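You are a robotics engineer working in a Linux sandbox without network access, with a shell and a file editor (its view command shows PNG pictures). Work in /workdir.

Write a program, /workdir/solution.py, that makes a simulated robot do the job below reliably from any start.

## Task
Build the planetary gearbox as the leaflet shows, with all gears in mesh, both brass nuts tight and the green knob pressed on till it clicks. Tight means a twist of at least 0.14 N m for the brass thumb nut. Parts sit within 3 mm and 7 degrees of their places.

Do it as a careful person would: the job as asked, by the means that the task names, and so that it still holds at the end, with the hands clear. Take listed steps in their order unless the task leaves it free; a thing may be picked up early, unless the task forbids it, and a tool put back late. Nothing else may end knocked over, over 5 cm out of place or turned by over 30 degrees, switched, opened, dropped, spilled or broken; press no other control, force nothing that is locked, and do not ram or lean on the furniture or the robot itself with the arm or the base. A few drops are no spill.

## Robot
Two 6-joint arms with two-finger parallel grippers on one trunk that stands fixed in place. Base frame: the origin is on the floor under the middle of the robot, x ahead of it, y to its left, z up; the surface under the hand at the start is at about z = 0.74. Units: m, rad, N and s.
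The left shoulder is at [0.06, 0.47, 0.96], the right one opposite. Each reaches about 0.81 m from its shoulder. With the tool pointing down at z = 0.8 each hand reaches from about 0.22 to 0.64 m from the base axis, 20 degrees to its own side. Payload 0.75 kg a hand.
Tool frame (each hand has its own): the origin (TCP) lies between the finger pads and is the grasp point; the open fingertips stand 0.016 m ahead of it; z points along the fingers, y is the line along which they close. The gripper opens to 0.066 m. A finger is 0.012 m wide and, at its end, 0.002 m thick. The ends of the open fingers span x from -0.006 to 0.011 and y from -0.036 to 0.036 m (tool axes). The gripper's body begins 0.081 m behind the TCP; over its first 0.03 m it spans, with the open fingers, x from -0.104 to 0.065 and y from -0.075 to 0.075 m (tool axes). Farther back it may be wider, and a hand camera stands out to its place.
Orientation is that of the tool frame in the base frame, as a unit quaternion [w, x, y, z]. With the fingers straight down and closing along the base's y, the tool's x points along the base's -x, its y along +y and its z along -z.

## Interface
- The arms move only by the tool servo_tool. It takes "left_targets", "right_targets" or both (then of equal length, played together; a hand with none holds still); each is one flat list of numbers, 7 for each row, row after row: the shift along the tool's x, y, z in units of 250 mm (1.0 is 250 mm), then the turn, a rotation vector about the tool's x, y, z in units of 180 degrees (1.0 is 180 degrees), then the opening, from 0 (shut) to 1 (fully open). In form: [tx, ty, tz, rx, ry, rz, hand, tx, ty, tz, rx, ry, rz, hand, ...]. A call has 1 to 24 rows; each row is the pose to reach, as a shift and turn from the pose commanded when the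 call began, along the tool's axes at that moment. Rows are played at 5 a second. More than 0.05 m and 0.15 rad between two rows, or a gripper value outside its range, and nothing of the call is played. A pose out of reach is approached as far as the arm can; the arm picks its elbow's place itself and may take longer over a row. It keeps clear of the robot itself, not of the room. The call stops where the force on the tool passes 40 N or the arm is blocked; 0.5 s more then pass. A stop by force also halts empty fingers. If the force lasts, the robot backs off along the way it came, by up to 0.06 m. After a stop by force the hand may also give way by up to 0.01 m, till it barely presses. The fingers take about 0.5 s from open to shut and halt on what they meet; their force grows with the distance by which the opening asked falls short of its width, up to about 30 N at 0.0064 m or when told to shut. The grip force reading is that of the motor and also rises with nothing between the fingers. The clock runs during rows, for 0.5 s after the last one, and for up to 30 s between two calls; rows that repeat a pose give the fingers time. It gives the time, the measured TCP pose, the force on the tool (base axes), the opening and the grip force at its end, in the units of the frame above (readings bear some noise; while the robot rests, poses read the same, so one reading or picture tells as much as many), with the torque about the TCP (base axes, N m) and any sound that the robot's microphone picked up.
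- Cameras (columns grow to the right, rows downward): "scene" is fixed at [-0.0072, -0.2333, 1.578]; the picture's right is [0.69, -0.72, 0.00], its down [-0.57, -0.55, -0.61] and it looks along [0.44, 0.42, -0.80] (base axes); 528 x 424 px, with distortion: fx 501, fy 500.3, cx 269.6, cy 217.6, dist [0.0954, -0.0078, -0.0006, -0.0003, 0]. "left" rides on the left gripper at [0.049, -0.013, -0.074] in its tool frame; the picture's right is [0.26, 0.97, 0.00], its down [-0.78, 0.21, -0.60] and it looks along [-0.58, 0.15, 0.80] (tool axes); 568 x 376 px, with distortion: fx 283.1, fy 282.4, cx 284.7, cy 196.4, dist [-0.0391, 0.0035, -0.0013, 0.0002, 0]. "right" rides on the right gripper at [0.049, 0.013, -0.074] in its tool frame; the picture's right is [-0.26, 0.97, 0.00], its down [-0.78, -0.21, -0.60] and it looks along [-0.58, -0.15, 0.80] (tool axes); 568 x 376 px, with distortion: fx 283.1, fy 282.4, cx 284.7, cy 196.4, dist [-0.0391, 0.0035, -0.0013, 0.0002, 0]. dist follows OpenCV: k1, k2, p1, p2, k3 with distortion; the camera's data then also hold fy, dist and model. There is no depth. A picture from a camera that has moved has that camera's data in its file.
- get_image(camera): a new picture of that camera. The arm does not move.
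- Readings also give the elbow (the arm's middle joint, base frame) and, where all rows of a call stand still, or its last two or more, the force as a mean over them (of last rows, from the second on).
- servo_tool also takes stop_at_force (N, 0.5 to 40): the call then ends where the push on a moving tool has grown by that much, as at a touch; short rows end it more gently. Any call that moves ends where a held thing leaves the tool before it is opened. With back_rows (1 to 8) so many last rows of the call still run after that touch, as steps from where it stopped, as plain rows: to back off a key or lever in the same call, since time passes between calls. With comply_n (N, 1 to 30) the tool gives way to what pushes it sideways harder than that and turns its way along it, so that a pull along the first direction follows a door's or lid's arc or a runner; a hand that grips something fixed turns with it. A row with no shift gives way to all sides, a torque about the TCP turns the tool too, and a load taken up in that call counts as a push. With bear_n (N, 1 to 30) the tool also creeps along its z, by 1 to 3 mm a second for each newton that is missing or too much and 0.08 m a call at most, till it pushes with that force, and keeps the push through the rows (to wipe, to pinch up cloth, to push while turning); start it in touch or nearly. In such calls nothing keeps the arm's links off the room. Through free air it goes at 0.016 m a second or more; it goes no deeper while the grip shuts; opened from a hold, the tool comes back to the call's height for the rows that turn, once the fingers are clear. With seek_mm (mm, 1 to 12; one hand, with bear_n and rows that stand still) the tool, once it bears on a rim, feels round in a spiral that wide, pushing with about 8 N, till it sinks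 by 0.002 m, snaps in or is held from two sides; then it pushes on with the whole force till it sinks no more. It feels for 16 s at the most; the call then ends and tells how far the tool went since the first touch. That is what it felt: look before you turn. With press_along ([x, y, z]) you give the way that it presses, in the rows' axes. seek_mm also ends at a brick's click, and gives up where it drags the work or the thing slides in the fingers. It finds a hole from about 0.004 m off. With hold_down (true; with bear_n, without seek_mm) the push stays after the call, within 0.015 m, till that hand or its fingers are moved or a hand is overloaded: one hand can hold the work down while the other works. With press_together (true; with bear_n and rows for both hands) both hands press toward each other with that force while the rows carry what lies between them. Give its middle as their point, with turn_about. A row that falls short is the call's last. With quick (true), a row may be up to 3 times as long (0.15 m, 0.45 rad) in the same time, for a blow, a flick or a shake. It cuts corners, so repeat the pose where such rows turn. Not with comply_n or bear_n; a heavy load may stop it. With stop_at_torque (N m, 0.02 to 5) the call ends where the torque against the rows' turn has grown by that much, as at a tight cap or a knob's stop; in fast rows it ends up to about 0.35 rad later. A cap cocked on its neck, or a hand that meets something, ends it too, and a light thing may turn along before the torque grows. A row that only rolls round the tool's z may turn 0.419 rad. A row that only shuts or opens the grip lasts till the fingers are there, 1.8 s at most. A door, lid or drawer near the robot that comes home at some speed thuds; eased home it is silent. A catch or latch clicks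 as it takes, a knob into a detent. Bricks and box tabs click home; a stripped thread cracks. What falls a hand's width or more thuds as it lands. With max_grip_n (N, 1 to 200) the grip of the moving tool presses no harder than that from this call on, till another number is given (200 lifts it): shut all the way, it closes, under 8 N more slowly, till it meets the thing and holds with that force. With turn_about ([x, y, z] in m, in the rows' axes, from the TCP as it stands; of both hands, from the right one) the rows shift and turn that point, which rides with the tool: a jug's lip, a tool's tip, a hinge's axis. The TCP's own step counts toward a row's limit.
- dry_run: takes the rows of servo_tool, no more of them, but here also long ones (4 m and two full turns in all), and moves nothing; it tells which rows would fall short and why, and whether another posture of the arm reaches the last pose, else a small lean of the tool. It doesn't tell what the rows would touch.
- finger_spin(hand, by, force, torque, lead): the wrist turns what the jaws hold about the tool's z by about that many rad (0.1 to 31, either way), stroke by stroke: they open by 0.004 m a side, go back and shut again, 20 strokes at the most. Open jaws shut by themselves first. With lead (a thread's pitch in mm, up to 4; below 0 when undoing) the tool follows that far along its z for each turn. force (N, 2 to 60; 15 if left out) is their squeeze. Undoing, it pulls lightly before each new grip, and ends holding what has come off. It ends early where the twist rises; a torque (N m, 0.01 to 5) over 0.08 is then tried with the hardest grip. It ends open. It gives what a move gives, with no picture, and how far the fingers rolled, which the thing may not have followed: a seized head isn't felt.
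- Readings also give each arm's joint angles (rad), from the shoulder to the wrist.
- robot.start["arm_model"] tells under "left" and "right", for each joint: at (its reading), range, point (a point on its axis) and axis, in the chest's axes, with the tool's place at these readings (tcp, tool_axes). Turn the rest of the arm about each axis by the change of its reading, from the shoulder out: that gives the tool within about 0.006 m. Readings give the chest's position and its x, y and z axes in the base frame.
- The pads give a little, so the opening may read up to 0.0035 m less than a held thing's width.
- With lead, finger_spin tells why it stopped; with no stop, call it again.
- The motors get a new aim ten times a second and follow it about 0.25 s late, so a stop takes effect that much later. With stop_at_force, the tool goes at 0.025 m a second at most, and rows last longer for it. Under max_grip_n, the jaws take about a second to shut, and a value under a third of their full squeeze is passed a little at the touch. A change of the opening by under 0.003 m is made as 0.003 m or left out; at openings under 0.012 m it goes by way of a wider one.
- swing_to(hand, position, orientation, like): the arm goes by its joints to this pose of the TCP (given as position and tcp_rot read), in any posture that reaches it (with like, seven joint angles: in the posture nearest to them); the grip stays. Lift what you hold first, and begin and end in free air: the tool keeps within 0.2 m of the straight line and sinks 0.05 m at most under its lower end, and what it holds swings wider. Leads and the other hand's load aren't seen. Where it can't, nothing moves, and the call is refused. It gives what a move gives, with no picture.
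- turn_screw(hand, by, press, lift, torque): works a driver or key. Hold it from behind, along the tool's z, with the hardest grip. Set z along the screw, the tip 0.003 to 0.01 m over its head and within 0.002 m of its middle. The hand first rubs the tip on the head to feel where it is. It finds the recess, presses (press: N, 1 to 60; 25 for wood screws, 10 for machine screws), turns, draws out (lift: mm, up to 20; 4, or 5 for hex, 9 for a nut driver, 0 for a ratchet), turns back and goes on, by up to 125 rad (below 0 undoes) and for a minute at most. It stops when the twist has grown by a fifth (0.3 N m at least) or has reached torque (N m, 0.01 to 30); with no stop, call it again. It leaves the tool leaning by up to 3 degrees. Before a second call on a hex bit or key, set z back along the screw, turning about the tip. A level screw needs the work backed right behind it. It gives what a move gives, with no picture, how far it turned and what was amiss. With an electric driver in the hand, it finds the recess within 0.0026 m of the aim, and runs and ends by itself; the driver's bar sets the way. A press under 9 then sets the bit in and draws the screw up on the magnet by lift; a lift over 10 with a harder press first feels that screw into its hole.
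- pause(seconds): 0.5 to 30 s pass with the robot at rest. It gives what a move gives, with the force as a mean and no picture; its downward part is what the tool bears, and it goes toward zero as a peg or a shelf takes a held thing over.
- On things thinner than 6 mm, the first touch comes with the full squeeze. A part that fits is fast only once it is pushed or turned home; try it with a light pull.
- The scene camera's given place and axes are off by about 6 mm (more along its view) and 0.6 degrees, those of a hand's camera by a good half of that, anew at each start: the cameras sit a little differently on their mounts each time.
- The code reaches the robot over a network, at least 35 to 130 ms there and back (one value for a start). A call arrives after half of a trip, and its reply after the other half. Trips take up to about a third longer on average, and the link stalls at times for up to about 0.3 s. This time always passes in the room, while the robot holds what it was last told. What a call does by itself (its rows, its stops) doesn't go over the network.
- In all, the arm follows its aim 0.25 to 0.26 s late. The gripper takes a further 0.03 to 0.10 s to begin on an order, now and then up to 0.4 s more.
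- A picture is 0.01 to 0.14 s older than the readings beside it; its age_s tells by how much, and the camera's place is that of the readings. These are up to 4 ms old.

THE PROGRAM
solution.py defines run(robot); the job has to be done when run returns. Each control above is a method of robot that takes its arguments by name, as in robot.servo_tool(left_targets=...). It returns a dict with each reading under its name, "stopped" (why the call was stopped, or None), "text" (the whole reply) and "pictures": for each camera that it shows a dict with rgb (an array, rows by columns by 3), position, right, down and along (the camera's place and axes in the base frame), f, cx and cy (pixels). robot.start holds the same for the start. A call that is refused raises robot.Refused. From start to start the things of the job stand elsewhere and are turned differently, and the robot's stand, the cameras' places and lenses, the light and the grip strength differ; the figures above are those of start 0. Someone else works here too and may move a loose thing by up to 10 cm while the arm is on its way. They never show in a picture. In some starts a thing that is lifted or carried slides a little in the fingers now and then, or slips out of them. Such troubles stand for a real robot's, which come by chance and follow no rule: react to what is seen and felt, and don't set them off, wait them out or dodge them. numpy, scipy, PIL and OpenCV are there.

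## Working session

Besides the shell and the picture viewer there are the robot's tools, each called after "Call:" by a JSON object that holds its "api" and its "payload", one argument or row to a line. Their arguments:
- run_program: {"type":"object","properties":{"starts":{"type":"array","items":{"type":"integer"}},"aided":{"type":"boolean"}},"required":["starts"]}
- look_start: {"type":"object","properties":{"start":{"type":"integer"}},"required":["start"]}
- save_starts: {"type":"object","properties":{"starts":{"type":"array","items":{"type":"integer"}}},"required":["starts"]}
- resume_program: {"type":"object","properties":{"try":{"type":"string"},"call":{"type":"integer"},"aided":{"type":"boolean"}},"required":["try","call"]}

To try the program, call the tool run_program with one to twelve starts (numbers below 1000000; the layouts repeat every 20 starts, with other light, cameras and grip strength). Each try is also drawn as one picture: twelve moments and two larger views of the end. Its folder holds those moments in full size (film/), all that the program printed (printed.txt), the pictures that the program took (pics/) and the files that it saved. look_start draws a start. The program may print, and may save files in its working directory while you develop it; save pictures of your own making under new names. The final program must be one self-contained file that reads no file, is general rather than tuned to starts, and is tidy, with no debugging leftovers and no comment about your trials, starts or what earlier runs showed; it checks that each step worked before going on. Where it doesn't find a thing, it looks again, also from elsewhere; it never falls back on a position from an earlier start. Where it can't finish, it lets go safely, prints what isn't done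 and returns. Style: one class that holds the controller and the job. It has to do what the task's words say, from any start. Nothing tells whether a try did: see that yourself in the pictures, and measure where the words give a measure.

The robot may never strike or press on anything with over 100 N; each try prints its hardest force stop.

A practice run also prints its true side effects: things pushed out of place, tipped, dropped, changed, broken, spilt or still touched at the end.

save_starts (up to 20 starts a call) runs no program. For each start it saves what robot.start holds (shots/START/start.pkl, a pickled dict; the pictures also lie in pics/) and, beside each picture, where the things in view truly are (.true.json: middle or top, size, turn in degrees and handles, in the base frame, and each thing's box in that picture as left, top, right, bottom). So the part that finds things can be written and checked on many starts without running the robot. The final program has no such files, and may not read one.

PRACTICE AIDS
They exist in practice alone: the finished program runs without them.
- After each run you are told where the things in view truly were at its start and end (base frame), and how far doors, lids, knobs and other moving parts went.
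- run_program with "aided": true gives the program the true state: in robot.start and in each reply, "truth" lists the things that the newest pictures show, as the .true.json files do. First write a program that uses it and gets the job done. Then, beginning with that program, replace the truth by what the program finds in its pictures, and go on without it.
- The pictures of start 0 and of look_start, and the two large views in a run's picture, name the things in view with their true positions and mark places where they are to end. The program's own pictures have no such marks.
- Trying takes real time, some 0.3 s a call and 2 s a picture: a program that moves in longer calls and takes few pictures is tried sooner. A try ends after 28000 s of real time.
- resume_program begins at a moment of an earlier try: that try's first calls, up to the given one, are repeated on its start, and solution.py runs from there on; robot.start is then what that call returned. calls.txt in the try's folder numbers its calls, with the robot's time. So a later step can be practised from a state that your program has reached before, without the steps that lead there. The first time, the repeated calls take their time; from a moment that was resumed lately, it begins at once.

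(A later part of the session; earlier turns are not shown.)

```bash
cd /workdir; cat src/j_nuts.py src/k_job.py
```

```text
    # ------------------------------------------------------------ screwing and pressing

    def easy_run(self, arm, hands, maps, bend):
        """The longest unbroken run of these hand poses that an arm can follow with ease, its elbow so much bent."""
        q = self.joints(arm, hands)
        smooth = np.r_[True, np.abs(np.diff(q, axis=0)).max(1) < 0.3]
        easy = (self.hand_costs(arm, hands, NUT_GAP, maps) < 2.4) & smooth & (q[:, 2] > bend)
        ends = np.flatnonzero(np.r_[True, ~easy, True])
        k = np.diff(ends).argmax()
        return hands[ends[k]:ends[k + 1] - 1]

    def stroke_round(self, nut):
        """The arm with the longest clockwise stroke round a nut, and its hand poses about the origin.

        The straighter the elbow, the more the joints' friction reads as a force, which stops the arm.
        """
        centre, maps, strokes = shift(*self.home(nut)[:3, 3]), self.obstacles(nut), []
        for bend in (1.0, 0.9, 0.8):
            for arm in self.arms:
                for lean in np.r_[0, 15:46:5, -45:-14:5] * DEG:
                    #~ if FORCE_LEAN and abs(lean / DEG) < FORCE_LEAN: continue
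                    hands = (shift(z=6.5 + 4 * abs(np.sin(lean))) @ about(2, -np.arange(110) * NOTCH)
                             @ DOWN @ turn(y=lean) @ shift(z=2))
                    run = inv(centre) @ self.easy_run(arm, centre @ hands, maps, bend)[:46]
                    strokes.append((len(run) - 6 * abs(lean), arm, run))
            arm, run = max(strokes, key=lambda stroke: stroke[0])[1:]
            if len(run) > 10:
                break
        if len(run) < 4:
            raise RuntimeError("no hand can turn the nut")
        return arm, run

    def leave(self, arm, nut):
        """Lifts the open fingers off a nut. It centres them first, as they would drag the work along."""
        hand = self.hand(arm)
        off = carry(inv(hand), carry(nut.pose, nut.shape.middle))
        if abs(off[1]) > 2.5 and np.linalg.norm(off) < 22:
            self.glide(arm, hand @ shift(y=off[1]))
        self.glide(arm, backed(self.hand(arm), 25), 5)

    def straddle(self, arm, nut, hand):
        """Sets the open fingers round a nut, unless they stand there already; hand is from the nut."""
        def target():
            return shift(*nut.pose[:3, 3]) @ hand

        self.jostle()
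        off = gap(target(), self.hand(arm))
        if np.linalg.norm(off[:3]) > 6 or np.linalg.norm(off[3:]) > 0.1:
            self.leave(arm, nut)
            self.travel(arm, backed(target(), 22), NUT_GAP)
        self.sees(arm, nut)
        off = self.hand(arm)[:3, 3] - target()[:3, 3]
        if np.hypot(*off[:2]) > 1.8 or not -1.5 < off[2] < 2.2:
            self.reach_down(arm, target)

    def stroke(self, arm, nut, hands, **options):
        """Grips a nut, turns it along these hand poses, lets go and turns back; tells if the torque stopped it."""
        self.straddle(arm, nut, hands[0])
        self.shut(arm)
        if abs(arm.opening - 19.4) > 2:
            self.set_opening(arm, NUT_GAP)
            raise RuntimeError("the fingers did not close on the nut")
        centre, start = carry(nut.pose, (0, 0, 8)), self.hand(arm)
        to_wrist = unit(carry(arm.shoulder @ forward(arm.q + arm.zeros), (0, 0, -WRIST)) - centre)
        axis = to_wrist if to_wrist[2] > np.cos(3 * DEG) else UP
        path = np.array([shift(*centre) @ turn(*-k * NOTCH * axis) @ shift(*-centre) @ start for k in range(len(hands))])

        def reached():
            return np.argmin([np.linalg.norm(gap(hand, self.hand(arm))[3:]) for hand in path])

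        stopped = self.drive(arm, self.joints(arm, path[1:]), free=False, **options)
        height, advance = gap(self.home(nut), nut.pose)[2], PITCH * reached() * NOTCH / (2 * np.pi)
        #~ say("  stroke", reached() * 6, (stopped or "")[-75:-60], arm.opening, arm.twist, round(arm.force), (self.hand(arm)[:3, 3] - path[reached(), :3, 3]).round(1), nut.left, height, nut_truth(self, nut))
        self.set_opening(arm, NUT_GAP, 2)
        for _ in range(3):
            if not self.drive(arm, self.joints(arm, path[reached()::-1])):
                break
        nut.left = max(nut.left, height + 0.8 if height > 2 else 0) - advance
        nut.pose = lifted(nut.pose, -np.clip(height, 0, advance))
        self.loosen(nut, (0, 0, 0.1 + 0.4 * advance, 0, 0, 0))
        return "torque" in (stopped or "")

    def screw_down(self, nut):
        """Runs a nut down its stud and pulls it up till the pads slip, which takes more than the twist asked for.

        An upright hand feels the twist. A leaning one cannot, beside the friction of its joints;
        it goes by the nut's height and gives it more turns than its thread holds, the last in short strokes.
        """
        arm, hands = self.stroke_round(nut)
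        upright = tilt(hands[0] @ DOWN) < 0.01
        #~ say("== screw", arm.name, len(hands) * 6 - 6, lean(hands[0]), self.joints(arm, shift(*nut.pose[:3, 3]) @ hands)[:, 2].min())
        self.travel(arm, backed(shift(*nut.pose[:3, 3]) @ hands[0], 22), NUT_GAP)
        for count in range(int(12 * 60 / (len(hands) - 1)) + 18):
            nut.idling = count * (len(hands) - 1) > 3.5 * 60 and nut.left > THREAD - 1
            if nut.left <= 0 or nut.idling:
                break
            if not upright:
                self.stroke(arm, nut, hands[:max(10, int((nut.left - SPARE - 0.2) * 60))])
            elif self.stroke(arm, nut, hands, stop_at_torque=SNUG):
                self.stroke(arm, nut, hands[:7])
                if self.stroke(arm, nut, hands[:7], stop_at_torque=TIGHT):
                    nut.left = 0
        for _ in range(3 * (upright and nut.left <= 0)):
            self.stroke(arm, nut, hands[:7])
        self.leave(arm, nut)
        if nut.left > 0:
            raise RuntimeError("the nut does not go down")

    def press_on(self, arm):
        """Presses the held knob down ever harder, till it clicks; the shoulder presses, the rest stays put."""
        start = arm.q.copy()
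        for _ in range(12):
            if self.clicked or self.pressure(arm) > 28:
                break
            arm.fine = arm.fine + np.where(np.arange(6) == 1, 0.009, 0.4 * (start - arm.q))
            if self.finish(arm, [arm.fine], arm.q):
                break
            #~ say("  press", self.pressure(arm), self.clicked)

    # ------------------------------------------------------------ the job

    def of_kind(self, kind):
        return [part for part in self.parts if part.kind == kind]

    def next_part(self):
        return next((part for part in self.parts if not part.done), None)

    def bearer(self, part):
        kind = {"axle": "carrier", "planet": "carrier", "knob": "sun"}.get(part.kind)
        return self.of_kind(kind)[0] if kind else self.housing

    def bearing_of(self, part):
        """The direction in which a part lies from the middle of the housing, and its turn there."""
        local = inv(self.housing.pose) @ part.pose
        return np.arctan2(local[1, 3], local[0, 3]), heading(local)

    def seats(self, part):
        """The poses that a part may take in the gearbox, with its teeth set to mesh."""
        kind, base = part.kind, self.bearer(part).pose
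        if kind == "carrier":
            seats = shift(z=7) @ about(2, np.arange(0, 120, 10) * DEG)
        elif kind == "axle":
            seats = about(2, THIRDS) @ shift(ORBIT, 0, 9)
        elif kind == "planet":
            phase = TOOTH / 2 - 3 * heading(inv(self.housing.pose) @ base)
            seats = about(2, THIRDS) @ shift(ORBIT, 0, 17) @ turn(z=phase)
        elif kind == "sun":
            phases = [2 * way - spin + TOOTH / 2 for way, spin in map(self.bearing_of, self.of_kind("planet"))]
            seats = [shift(z=17) @ turn(z=mean_angle(phases, TOOTH))]
        elif kind == "nut":
            seats = [shift(0, side * STUD, 47) for side in SIDES]
        else:
            seats = [shift(z={"bearing": 6, "ring": 24, "cover": 38, "knob": 35.5}[kind])]
        taken = [other.pose[:2, 3] for other in self.of_kind(kind) if other.parent and other is not part]
        return np.array([seat for seat in base @ np.array(seats)
                         if all(np.hypot(*(seat[:2, 3] - place)) > 15 for place in taken)])

    def home(self, part):
        """The seat nearest to a part, facing as nearly like the part as it may."""
        seat = min(self.seats(part), key=lambda seat: np.hypot(*(seat[:2, 3] - part.pose[:2, 3])))
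        spin = heading(inv(seat) @ part.pose)
        return seat @ turn(z=spin - (wrap(spin, KEYED[part.kind]) if part.kind in KEYED else 0))

    def misfit(self, part):
        """How far a part's middle is aside from its seat and above it, and how the part is tilted."""
        middle = shift(*part.shape.middle)
        off = gap(self.home(part) @ middle, part.pose @ middle)
        return np.hypot(*off[:2]), off[2], np.hypot(*off[3:5])

    def seated(self, part):
        """Tells if a part is seen to sit in its seat; if so, the filter takes it to sit just there."""
        (aside, height, slant), fits = self.misfit(part), FITS[part.kind]
        #~ if aside < 20: say("  left", aside, height, slant * 57, err(self, part))
        threaded = part.left < THREAD - 1.5 and aside < 9
        if not (threaded or aside < fits.aside and -4.5 < height < fits.seated and slant < fits.slant):
            return False
        rise = max(0.0, part.left - SPARE) * (part.kind == "nut")
        self.loosen(part, (aside, aside, abs(height - rise), slant, slant, 0))
        self.pin(part, lifted(self.home(part), rise), (0.1, 0.1, 9 if part.kind == "knob" else 0.1, 0.005, 0.005, 9),
                 self.bearer(part))
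        self.loosen(part, (0, 0, 0.5 * (part.kind == "nut"), 0, 0, 0))
        part.parent = self.bearer(part)
        return True

    def let_go(self, arm):
        """Lets go of the held part, and makes sure that it has stayed in its seat."""
        part = arm.held
        self.release(arm)
        if not (self.sees(arm, part, 0.2) and self.seated(part) or self.inspect(part) and self.seated(part)):
            part.done = False
            raise RuntimeError(f"the {part.kind} is not seen in its place")

    def halfway(self, part):
        """Tells if a part has stuck on its way into its seat, so that pushing is safer than pulling."""
        (aside, height, slant), fits = self.misfit(part), FITS[part.kind]
        if part.kind == "nut":  # one that has caught its thread would lift the whole gearbox
            return aside < 5 and height < 12 and slant < 25 * DEG
        return not part.pushed and aside < 3 and slant < 12 * DEG and fits.seated < height < fits.entry - 1

    def mismatch(self, planet):
        """How far a planet's teeth are turned from where they suit the ring's."""
        way, spin = self.bearing_of(planet)
        return wrap(spin + 2 * way - TOOTH / 2, TOOTH)

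    def set_teeth(self, arm):
        """Turns the held planet on its axle, and swings the carrier by it, till all planets suit the ring."""
        part, others = arm.held, [planet for planet in self.of_kind("planet") if planet.parent]
        for _ in range(8):
            self.jostle()
            self.track(arm)
            swing, own = -mean_angle([self.mismatch(planet) for planet in others], TOOTH) / 3, self.mismatch(part)
            #~ say("   teeth", swing * 57, own * 57, np.array([self.mismatch(p) * 57 for p in others]), self.pressure(arm))
            if max(3 * abs(swing), abs(own)) < 0.4 * MESH_PLAY:
                break
            move = swing * np.cross(UP, part.pose[:3, 3] - self.housing.pose[:3, 3])
            self.nudge(arm, 0.8 * move * [1, 1, 0], -0.8 * (own + 2 * swing), part.grip[:3, 3])

    def check_teeth(self):
        """Makes sure that no planet's teeth are in the ring's way; corrects them by the odd one out."""
        planets = self.of_kind("planet")
        for _ in range(5):
            self.jostle(2)
            self.views_of([carry(self.housing.pose, (0, 0, 38))] * 2, 150)
            misses = np.array([self.mismatch(planet) for planet in planets])
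            #~ say("  teeth", 57 * misses)
            if np.abs(misses).max() < MESH_PLAY:
                return
            arm = self.take_in_place(planets[np.abs(wrap(misses - mean_angle(misses, TOOTH), TOOTH)).argmax()])
            self.set_teeth(arm)
            self.let_go(arm)
        raise RuntimeError("the planets' teeth stay in the ring's way")

    def mount(self, part):
        """Takes a part from wherever it is to its place in the gearbox, and makes it fast there."""
        if part.kind == "ring":
            self.check_teeth()
        self.find(part)
        if part.idling or not self.seated(part):
            part.left, part.pushed, part.idling, self.clicked = THREAD, self.halfway(part), False, False
            if part.pushed:
                arm = self.take_in_place(part)
                self.lower(arm, np.zeros(2))
            else:
                seat = self.fetch(part)
                arm = part.arm
                #~ snapshot(self, "held " + part.kind); self.seat_now = seat
                self.insert(arm, seat)
            #~ snapshot(self, "in " + part.kind)
            if part.kind == "planet":
                self.set_teeth(arm)
            if part.kind == "knob":
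                self.press_on(arm)
            self.let_go(arm)
        if part.kind == "nut":
            #~ snapshot(self, "on nut")
            self.screw_down(part)
        if part.kind == "knob" and not self.clicked:
            self.press_again(part)
        part.done = True
        #~ snapshot(self, part.kind)

    def press_again(self, knob):
        """Takes a new grip on the knob where it sits, and presses it."""
        arm = self.take_in_place(knob)
        self.press_on(arm)
        self.let_go(arm)
        if not self.clicked:
            raise RuntimeError("the knob has not clicked")

    def clear_hands(self):
        """Lifts the working hand away, and has it put down what it holds."""
        for arm in self.arms:
            if not arm.parked:
                if not arm.held and arm.order < 5:
                    self.set_opening(arm, min(WIDE, arm.opening + 8))
                self.glide(arm, backed(self.hand(arm), 30), 5)
            if arm.held:
                self.may_slide(arm, 3)
                self.track(arm)
                self.put_aside(arm)

    def assemble(self):
        """Mounts the parts in the leaflet's order, trying again after mishaps."""
        mishaps, shaken = [], False
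        while self.next_part():
            part = self.next_part()
            try:
                if shaken:
                    self.clear_hands()
                    self.look_over(8)
                shaken, self.intent = False, None
                self.mount(part)
            except (RuntimeError, self.robot.Refused) as trouble:
                #~ say("TROUBLE", trouble); snapshot(self, "trouble")
                mishaps, shaken = mishaps + [part.slot], True
                if self.intent is not None:
                    self.setbacks.append(self.intent)
                if mishaps.count(part.slot) > 5 or len(mishaps) > 20:
                    raise
                print(f"Trying again: {trouble}.")

    def look_over(self, amount):
        """Two pictures of the gearbox, after it may have been jostled by this much."""
        self.jostle(amount)
        return self.views_of([carry(self.housing.pose, (0, 0, 50))] * 2, 190)

    def unseen(self):
        """The parts on top of the gearbox that a last look does not show in their places."""
        views = self.look_over(2)
        return [part for part in self.parts if part.kind in ("ring", "cover", "nut", "knob")
                and max(view.scores.get(id(part), (0, 0))[0] for view in views) < 0.2]

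    def build(self):
        """Does the whole job, leaves the hands clear and says how it went."""
        try:
            self.take_stock()
            #~ snapshot(self, "found")
            self.assemble()
            for part in self.unseen():
                part.done = False
        except (RuntimeError, self.robot.Refused) as trouble:
            print(f"Giving up: {trouble}.")
        finally:
            self.withdraw()
            undone = [part.kind for part in self.parts if not part.done]
            print(f"Not done: {', '.join(undone)}." if undone else "The gearbox is built.")

    def withdraw(self):
        """Lets go of whatever is held, and parks both arms."""
        for _ in range(3):
            try:
                self.clear_hands()
                for arm in self.arms:
                    if not arm.parked:
                        self.park(arm)
                return
            except (RuntimeError, self.robot.Refused) as trouble:
                print(f"While withdrawing: {trouble}.")


def run(robot):
    GearboxBuilder(robot).build()
```

```bash
cd /workdir; cat src/e_take.py src/f_core.py src/g_move.py
```

```text
# ---------------------------------------------------------------- grips

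# Where each kind can be gripped: the hand's turns about the part's axis (degrees), the point
# between the fingers, the width there, and where the tips may be from that point (aside, beyond, cost).
DEEP = ((0, 2.5, 0), (0, 0, 0.4))
SITES = {
    "bearing": [([0], (0, 0, 6.5), 26, ((0, 1.5, 0), (0, 0.6, 0.4), (3, 2, 0.3), (-3, 2, 0.3)))],
    "carrier": [([0], (18, 0, 12), 16, DEEP)],
    "axle": [([0], (0, 0, 17), 10, DEEP), ([0], (0, 0, 14), 10, ((0, 0, 0.6),))],
    "planet": [([0], (0, 0, 8), 34.4, DEEP)],
    "ring": [(range(25, 160, 10), (0, 48.7, 7), 10.8, DEEP)],
    "sun": [([0, 10, 20], (0, 0, 30), 12, DEEP), ([0], (0, 0, 15), 34.4, ((0, 2, 1.2),))],
    "cover": [(range(0, 180, 15), (0, 0, 11), 26.2, ((0, 3.5, 0), (0, 1.5, 0.3), (0, 0.5, 0.8))),
              (range(25, 160, 10), (0, 50.5, 5), 7, ((0, 1, 1.5),))],
    "nut": [([0], (0, 0, 8.5), 20.5, DEEP), ([0], (0, 0, 7), 20.5, ((0, 0, 0.6),))],
    "knob": [([0], (0, 0, 7.5), 31.2, DEEP)],
}
# The tilts, besides upright, in which a kind can be laid down for a new grip.
LYING = {"axle": [90], "nut": [90], "knob": [90], "sun": [29, 117]}
STEEPEST = np.cos(63 * DEG)


def make_grips(kind, shape):
    """The ways to hold a part: hand poses in the part's frame, with their widths and costs."""
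    hands, widths, costs = [], [], []
    leans = np.arange(-180, 180, 5) * DEG
    for angles, point, width, depths in SITES[kind]:
        rolls = about(2, [0, np.pi] if any(point[:2]) else [0])
        turns = (about(2, np.array(angles) * DEG)[:, None, None] @ shift(*point) @ rolls[:, None] @ DOWN
                 @ about(1, leans)).reshape(-1, 4, 4)
        tips, rest = hand_skin(width + 2.5)
        points = np.vstack([tips + (1.5, 0, 0), tips - (1.5, 0, 0), rest])
        for aside, depth, cost in depths:
            poses = np.array([hand for hand in turns @ shift(aside, 0, depth) if not filled(shape, carry(hand, points)).any()])
            hands.append(poses)
            widths += [width] * len(poses)
            costs += [cost] * len(poses)
    return Record(hands=np.vstack(hands), widths=np.array(widths), costs=np.array(costs, float))


def likenesses(kind, shape, where=np.eye(4)):
    """The moves, in its own frame, after which a part at this pose looks the same."""
    level = 0 if PERIODS[kind] else np.arctan2(where[2, 1], where[2, 0])
    spins = about(2, level + np.arange(0, 2 * np.pi - 0.01, PERIODS[kind] or 10 * DEG))
    if kind in TWO_FACED:
        return np.r_[spins, spins @ shift(z=shape.hi[2]) @ turn(y=np.pi)]
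    return spins


def resting_turns(kind):
    """The turns in which a part stays put on a level top."""
    upright = about(2, np.arange(0, PERIODS[kind] or 0.1, 15 * DEG))
    return np.array([*upright, *(turn(z=a * DEG) @ turn(y=t * DEG) for t in LYING.get(kind, []) for a in range(0, 360, 30))])


def leaning(hands, free):
    """How much farther than this angle the hands lean from straight down."""
    return np.maximum(np.arccos(np.clip(-hands[:, 2, 2], -1, 1)) - free, 0)


def backing(hand):
    """The way up that keeps a thing between the open fingers."""
    return unit(UP - hand[:3, 1] * hand[2, 1])


def backed(hand, distance):
    return shift(*distance * backing(hand)) @ hand


PICK_PLAY, PLACE_PLAY, REGRIP = 9.0, 3.0, 2.5
# The turn by which the seat of a kind repeats, where its turn matters.
TOOTH = 30 * DEG
KEYED = {"planet": TOOTH, "ring": np.pi, "sun": TOOTH, "cover": np.pi}
MESH_PLAY = 5.5 * DEG  # the chamfers of the ring turn a planet into mesh from this far off
# For each kind, heights above its place: where it first meets what guides it there, where it may be
# let go, and up to where it counts as seated (a nut or the knob stands proud till it is made fast);
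# then how far aside and how tilted it may seem at that height, where it can only be in its place.
FITS = {kind: Record(entry=entry, drop=drop, seated=seated, aside=aside, slant=slant * DEG)
        for kind, entry, drop, seated, aside, slant in (
            ("bearing", 5, 3, 4, 3, 6.5), ("carrier", 7, 1.5, 3.5, 4, 6.5), ("axle", 8, 1.5, 5, 7, 30),
            ("planet", 16, 2, 4, 5, 10), ("ring", 30, 2, 2.2, 4, 6.5), ("sun", 14, 1, 4, 4, 8),
            ("cover", 23, 3, 2.5, 4, 6.5), ("nut", 7.8, 6.3, 9.5, 3.5, 14), ("knob", 11, 4, 8.2, 3.5, 12))}
# Turning a nut: the fingers' opening, the step of a stroke and the thread's pitch.
NUT_GAP, NOTCH, PITCH = 30.0, 6 * DEG, 1.0
SPARE = 1.2
THREAD = 6.1 + SPARE  # the advance that a nut is given: its way down the stud and some to spare
SNUG, TIGHT = 0.09, 0.15  # N m
# ---------------------------------------------------------------- the controller and the job

KIT = ("bearing", "carrier", "axle", "axle", "axle", "planet", "planet", "planet",
       "ring", "sun", "cover", "nut", "nut", "knob")
ARM_DOUBT = np.r_[10, 10, 6, 0.015, 0.008, 0.008, 0.04, 0.04, 0.04, [0.6] * 3, [0.006] * 3, np.zeros(6)]
PLAY_DOUBT = np.array([0.45, 0.45, 0.45, 0.002, 0.002, 0.002])


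class GearboxBuilder:
    """Finds the parts of the kit and puts them together, checking each step by sight.

    One Kalman filter holds the errors of both arms (the shoulder's place, the joints' zeros,
    the hand's seat, the play of the moment) and of each part's pose, in the hand or on the table.
    """

    def __init__(self, robot):
        self.robot = robot
        self.board = Record(kind="board", shape=make_shape(board_layers(), 0.5, 1.5), pose=np.eye(4))
        self.ground = bare_ground(self.board.shape)
        self.shapes = {kind: make_shape(layers) for kind, layers in
                       dict(part_layers(), housing=housing_layers()).items()}
        for shape in self.shapes.values():
            shape.cloud = surface_points(shape)
            shape.sparse = thinned(shape.cloud, 3)
        self.shapes["streak"].cloud = self.shapes["axle"].cloud
        self.grips = {kind: make_grips(kind, self.shapes[kind]) for kind in SITES}
        self.arms = [Record(name=name, side=side, origin=np.array([60, side * 470, 960]), slot=21 * k,
                            shoulder=np.eye(4), zeros=np.zeros(6), seat=np.eye(4), play=np.zeros(6),
                            q=None, aim=None, bias=np.zeros((2, 6)), order=WIDE, drag=4.3, held=None, parked=False)
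                     for k, (name, side) in enumerate((("left", 1), ("right", -1)))]
        self.housing, *self.parts = (
            Record(kind=kind, shape=self.shapes[kind], slot=42 + 6 * k, pose=None, arm=None, grip=None,
                   parent=None, done=False, pushed=False, idling=False, left=THREAD, last=None, score=0.0)
            for k, kind in enumerate(("housing",) + KIT))
        self.spread = np.diag(np.r_[ARM_DOUBT, ARM_DOUBT, np.zeros(6 * len(KIT) + 6)] ** 2)
        self.put(self.housing, np.eye(4), (1, 1, 0.05, 0.001, 0.001, 0.015))
        self.clicked, self.blanks, self.misgrips, self.setbacks, self.intent = False, [], [], [], None
        self.note(robot.start)

    # ------------------------------------------------------------ what is known

    def listen(self, reply):
        self.clicked |= any(word in str(reply.get("heard")) for word in ("snap", "click"))
        #~ if reply.get("heard"): say("HEARD", reply["heard"])
        return reply

    def note(self, reply):
        """Takes in the readings of a reply."""
        self.listen(reply)
        for arm in self.arms:
            w, x, y, z = reply[arm.name + "_tcp_rot"]
            place = 1000 * np.array(reply[arm.name + "_position"]) - arm.origin
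            tool = pose(Rotation.from_quat([x, y, z, w]).as_matrix(), place)
            moved = np.full(6, 1e3) if arm.q is None else gap(forward(arm.q), tool)
            kept = 0.93 * np.exp(-np.linalg.norm(moved[:3]) / 120 - np.linalg.norm(moved[3:]) / 0.5)
            play = slice(arm.slot + 15, arm.slot + 21)
            self.spread[play] *= kept
            self.spread[:, play] *= kept
            self.spread[play, play] += np.diag(PLAY_DOUBT ** 2) * (1 - kept * kept)
            arm.q, arm.play = backward(tool), kept * arm.play
            arm.opening, arm.posture = 1000 * reply[arm.name + "_width"], reply[arm.name + "_joint angles"]
            arm.twist = reply[arm.name + "_wrist_torque"][2]
            arm.force = (reply.get(arm.name + "_mean force") or reply[arm.name + "_contact_force"])[2]
            if arm.held:
                arm.held.pose = self.hand(arm) @ arm.held.grip
        return reply

    def hand(self, arm, q=None):
        """The true pose of a hand at its present joint readings, or at these."""
        return arm.shoulder @ forward((arm.q if q is None else q) + arm.zeros) @ TIP @ arm.seat @ step(arm.play)

    def joints(self, arm, hand):
        """The joint readings that put a hand at these poses."""
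        return backward(inv(arm.shoulder) @ hand @ inv(TIP @ arm.seat @ step(arm.play))) - arm.zeros

    def hand_slopes(self, arm):
        slopes = np.zeros((6, len(self.spread)))
        slopes[:, arm.slot:arm.slot + 21] = np.c_[np.r_[self.hand(arm)[:3, :3].T, np.zeros((3, 3))],
                                                  jacobian(arm.q + arm.zeros), np.eye(6), np.eye(6)]
        return slopes

    def own_slopes(self, part):
        return np.eye(6, len(self.spread), part.slot)

    def part_slopes(self, part):
        slopes = self.own_slopes(part)
        return slopes + adjoint(part.grip) @ self.hand_slopes(part.arm) if part.arm else slopes

    def doubt(self, slopes):
        return np.sqrt(np.abs(np.diag(slopes @ self.spread @ slopes.T)))

    def absorb(self, slopes, pull, info):
        """Updates the filter with a pull on the quantities that the slopes stand for."""
        gain = self.spread @ slopes.T
        change = gain @ pull
        self.spread -= gain @ np.linalg.solve(np.eye(len(pull)) + info @ slopes @ gain, info) @ gain.T
        self.spread = (self.spread + self.spread.T) / 2
        for arm in self.arms:
            own = change[arm.slot:arm.slot + 21]
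            arm.shoulder = shift(*own[:3]) @ arm.shoulder
            arm.zeros, arm.seat, arm.play = arm.zeros + own[3:9], arm.seat @ step(own[9:15]), arm.play + own[15:]
        for part in self.known():
            own = step(change[part.slot:part.slot + 6])
            if part.arm:
                part.grip = part.grip @ own
            part.pose = self.hand(part.arm) @ part.grip if part.arm else part.pose @ own

    def learn(self, slopes, off, sigma):
        """Updates the filter with a direct measurement."""
        info = np.diag(np.broadcast_to(sigma, len(off)).astype(float) ** -2)
        self.absorb(slopes, np.linalg.solve(np.eye(len(off)) + info @ slopes @ self.spread @ slopes.T,
                                            info @ off), info)

    def loosen(self, part, sigma, frame=None):
        """Adds doubt about the pose of a part and all that it bears, along its axes or a frame's."""
        into = np.zeros((len(self.spread), 6))
        for other in self.parts + [self.housing]:
            bearer = other
            while bearer and bearer is not part:
                bearer = bearer.parent
            if bearer:
                into[other.slot:other.slot + 6] = adjoint(inv(part.pose if frame is None else frame) @ other.pose)
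        self.spread += into * np.square(sigma) @ into.T

    def put(self, part, where, sigma):
        """Gives a part a new pose and forgets its old one."""
        own = slice(part.slot, part.slot + 6)
        self.spread[own], self.spread[:, own], part.pose = 0, 0, where
        part.shape = shape_at(self.shapes, part.kind, where)
        self.loosen(part, sigma)

    def attach(self, arm, part, width):
        """Lets a part ride with the hand that has just shut on it."""
        part.grip, part.width = inv(self.hand(arm)) @ part.pose, width
        self.rebase(part, -adjoint(part.grip) @ self.hand_slopes(arm))
        part.arm, part.parent, part.shape, arm.held = arm, None, self.shapes[part.kind], part

    def detach(self, arm):
        part = arm.held
        self.rebase(part, adjoint(part.grip) @ self.hand_slopes(arm))
        part.arm, part.shape, arm.held = None, shape_at(self.shapes, part.kind, part.pose), None
        return part

    def forget(self, part):
        part.last, part.pose, part.parent = carry(part.pose, part.shape.middle), None, None

    def reframe(self, part, likeness):
        """Moves a part's frame to one in which it looks the same."""
        self.rebase(part, (adjoint(likeness) - np.eye(6)) @ self.own_slopes(part))
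        part.pose = part.pose @ likeness
        if part.arm:
            part.grip = part.grip @ likeness

    def rebase(self, part, slopes):
        change = np.eye(len(self.spread))
        change[part.slot:part.slot + 6] += slopes
        self.spread = change @ self.spread @ change.T

    def pin(self, part, where, sigma, parent=None):
        """Takes a part to be at a pose, within sigma along its axes; a parent carries that pose."""
        slopes = self.part_slopes(part)
        if parent:
            slopes = slopes - adjoint(inv(parent.pose) @ part.pose) @ self.part_slopes(parent)
        self.learn(slopes, gap(part.pose, where), sigma)

    def faint(self, part):
        """Tells if a part shows only as a gleam, as a lying axle does."""
        return part.shape is self.shapes["streak"]

    def known(self):
        return [part for part in [self.housing] + self.parts if part.pose is not None]

    def terrain(self, without=None):
        """The heights of all that lies on the table."""
        height = self.ground.copy()
        for part in self.known():
            if not part.arm and part is not without:
                points = carry(part.pose, part.shape.cloud)
                np.maximum.at(height.reshape(-1), ground_cell(points), points[:, 2])
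        return height

    # ------------------------------------------------------------ moving

    def send(self, arm, aims, orders, **options):
        """Plays joint aims and openings as rows of the servo tool; tells why it stopped, if it did."""
        rows, last = [], forward(arm.aim)
        for aim, order in zip(aims, orders):
            rows += [(tool, order) for tool in straight(last, forward(aim), 47, 0.128)]
            last = rows[-1][0]
        while rows:
            chunk, rows, origin = rows[:24], rows[24:], forward(arm.aim)
            flat = np.ravel([np.r_[gap(origin, tool) / np.repeat([250, np.pi], 3), order / WIDE]
                             for tool, order in chunk])
            reply = self.note(self.robot.servo_tool(**{arm.name + "_targets": flat.tolist()}, **options))
            arm.aim, arm.order, arm.parked = backward(chunk[-1][0]), chunk[-1][1], False
            stopped = reply["stopped"] or "out of reach" * ("out of reach" in reply["text"])
            #~ if stopped: say("STOP", arm.name, stopped[:90], arm.q, [l[50:150] for l in reply["text"].split("\n") if "reach" in l])
            if stopped:
                arm.aim = arm.q.copy()
                if "force" in stopped or "reach" in stopped:
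                    self.regain(arm)
            if arm.held and arm.opening < 0.5 * arm.held.width:
                part = self.detach(arm)
                self.forget(part)
                raise RuntimeError(f"the {part.kind} slipped out of the fingers")
            if stopped:
                return stopped
        return None

    def finish(self, arm, aims, q, opening=None, **options):
        """Plays joint aims, then rocks the last one within the shoulder's slack at the angles q.

        The robot takes over the wrist's aim only after a step of some size; the rocking is that step.
        """
        rock = np.sign((slack(q) + arm.bias)[:, 1].mean() - (aims[-1] - q)[1]) * np.array([0, 0.015, 0, 0, 0, 0])
        aims = [*aims, aims[-1] + rock] + [aims[-1]] * 3
        return self.send(arm, aims, [arm.order if opening is None else opening] * len(aims), **options)

    def drive(self, arm, path, opening=None, free=True, **options):
        """Follows a path of joint readings, leading each joint by the slack that its friction takes.

        A move through free air teaches the slack.
        """
        aims, q, lead = [], arm.q, arm.aim - arm.q
        for target in path:
            low, high = slack(target) + arm.bias
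            before = lead
            lead = np.clip(np.clip(lead, low, high) + (target - q) * (high - low) / 0.0016, low, high)
            if np.abs(lead - before).max() > 0.02 and np.abs(target - q).max() > 0.006:
                aims.append(q + lead)
            aims.append(target + lead)
            q = target
        stopped = self.finish(arm, aims, q, opening, **options)
        #~ TRACE.append(("drive", arm.name, free, q, arm.q.copy(), arm.aim.copy(), np.array([lead <= low, lead >= high]), arm.bias.copy()))
        if free and not stopped and np.abs(q - arm.q).max() > 0.08:
            #~ say("ASTRAY", q - arm.q)
            self.regain(arm)
            return "astray"
        if free and not stopped:
            short = np.clip(q - arm.q, -0.02, 0.02)
            common = 0.5 * np.where(np.abs(short) > 0.008, short, 0)
            arm.bias += 0.35 * short * [lead <= low, lead >= high] + common
            narrow = np.maximum(0.001 - np.diff(slack(q) + arm.bias, axis=0), 0)
            arm.bias += narrow * [[-0.5], [0.5]]
        return stopped

    def glide(self, arm, target, stride=12.0, opening=None, **options):
        """Moves the hand straight to a pose."""
        return self.drive(arm, self.joints(arm, straight(self.hand(arm), target, stride)), opening, **options)

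    def hover(self, arm, target, stride=6.0):
        """Comes down to a pose, and rests the aims of the waist and the elbow amid their slack."""
        above = backed(target, 8)
        self.drive(arm, self.joints(arm, np.r_[straight(self.hand(arm), above), [above], straight(above, target, stride)]))
        arm.drag += 0.5 * np.clip(arm.force - arm.drag, -2, 2)
        arm.fine = np.where(FINE_JOINTS, arm.aim, arm.q + (slack(arm.q) + arm.bias).mean(0))

    def pressure(self, arm):
        """How hard the hand presses down: the force beyond the joints' drag on a free way down."""
        return arm.force - arm.drag

    def nudge(self, arm, move, spin=0.0, point=np.zeros(3)):
        """After hover, moves a point of the hand a little, by the wrist and the sinking shoulder alone."""
        hand = self.hand(arm)
        slopes = adjoint(pose(hand[:3, :3].T, point)) @ jacobian(arm.q + arm.zeros)
        slopes = slopes[[0, 1, 5, 2]][:, FINE_JOINTS]
        aside, free = np.r_[move[:2], spin], self.pressure(arm) < 2
        sink = max(0.0, np.linalg.solve(slopes, np.r_[aside, move[2]])[0] if free else move[2] / slopes[3, 0])
        change = np.r_[0, sink, 0, np.linalg.solve(slopes[:3, 1:], aside - slopes[:3, 0] * sink * free)]
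        change *= min(1.0, 0.08 / (np.abs(change).max() + 1e-9))
        start, arm.fine, count = arm.fine, arm.fine + change, int(abs(move[2]) / 2.6) + 1
        return self.finish(arm, [start + change * (k + 1) / count for k in range(count)], arm.q + change)

    def travel(self, arm, target, opening=None, margin=14.0):
        """Takes the hand to a pose, rising over all that is in the way."""
        for other in self.arms:
            if other is not arm and not other.parked:
                self.park(other)
        return self.cross(arm, target, opening, margin) and self.cross(arm, target, opening, margin)

    def cross(self, arm, target, opening, margin):
        """One go at travelling; tells why it stopped, if it did."""
        start, end = arm.q, self.joints(arm, target)
        fine = np.linspace(start, end, 200)
        hands = self.hand(arm, fine)
        way = np.r_[0, np.cumsum(np.maximum(
            np.linalg.norm(np.diff(hands[:, :3, 3], axis=0), axis=1) / 42,
            np.linalg.norm(np.diff(hands[:, :3, :3], axis=0), axis=(1, 2)) / 0.165))]
        points = [skin[::3] if k == 0 else skin for o in {arm.opening, opening or arm.opening}
                  for k, skin in enumerate(hand_skin(o))]
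        if arm.held:
            points.append(carry(arm.held.grip, arm.held.shape.sparse))
        need = margin - clearance(hands, np.vstack(points), fenced(self.terrain(), 10))
        rise = max(0.0, need.max())
        across = lifted(hands[np.searchsorted(way, np.linspace(0, way[-1], int(way[-1]) + 2)).clip(0, 199)], rise)
        up = self.joints(arm, straight(hands[0], across[0], 20)) if rise > 2 else []
        down = self.joints(arm, straight(across[-1], target, 20)) if rise > 2 else []
        across = self.joints(arm, across)
        if len(up) and need[0] > 0 and opening is not None and abs(opening - arm.order) > 1:
            stopped = self.drive(arm, up)
            return stopped or self.drive(arm, [*across, across[-1], *down], opening)
        return self.drive(arm, [*up, *across, across[-1], *down], opening)

    def parking(self, arm):
        return shift(230, 10 * arm.side, 70) @ DOWN

    def park(self, arm):
        """Takes an arm out of the way, to its own side."""
        for other in self.arms:
            other.parked, other.was_parked = True, other.parked
        self.travel(arm, arm.shoulder @ self.parking(arm) @ TIP, None if arm.held else WIDE)
        for other in self.arms:
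            other.parked = other is arm or other.was_parked

    def swing(self, arm, tool):
        """Goes by the joints to a pose from the shoulder, which also makes the aim known."""
        x, y, z, w = Rotation.from_matrix(tool[:3, :3]).as_quat()
        place = (tool[:3, 3] + arm.origin) / 1000
        reply = self.note(self.robot.swing_to(hand=arm.name, position=place.tolist(), orientation=[w, x, y, z],
                                              like=arm.posture))
        arm.aim = arm.q.copy() if reply["stopped"] else backward(tool)

    def regain(self, arm):
        """Makes the aim known again after the robot has changed it by an unknown amount."""
        try:
            self.swing(arm, forward(arm.q + (slack(arm.q) + arm.bias).mean(0)))
        except self.robot.Refused:
            arm.aim = arm.q.copy()

    def set_opening(self, arm, opening, rows=3, **options):
        return self.send(arm, [arm.aim] * rows, [opening] * rows, **options)
```

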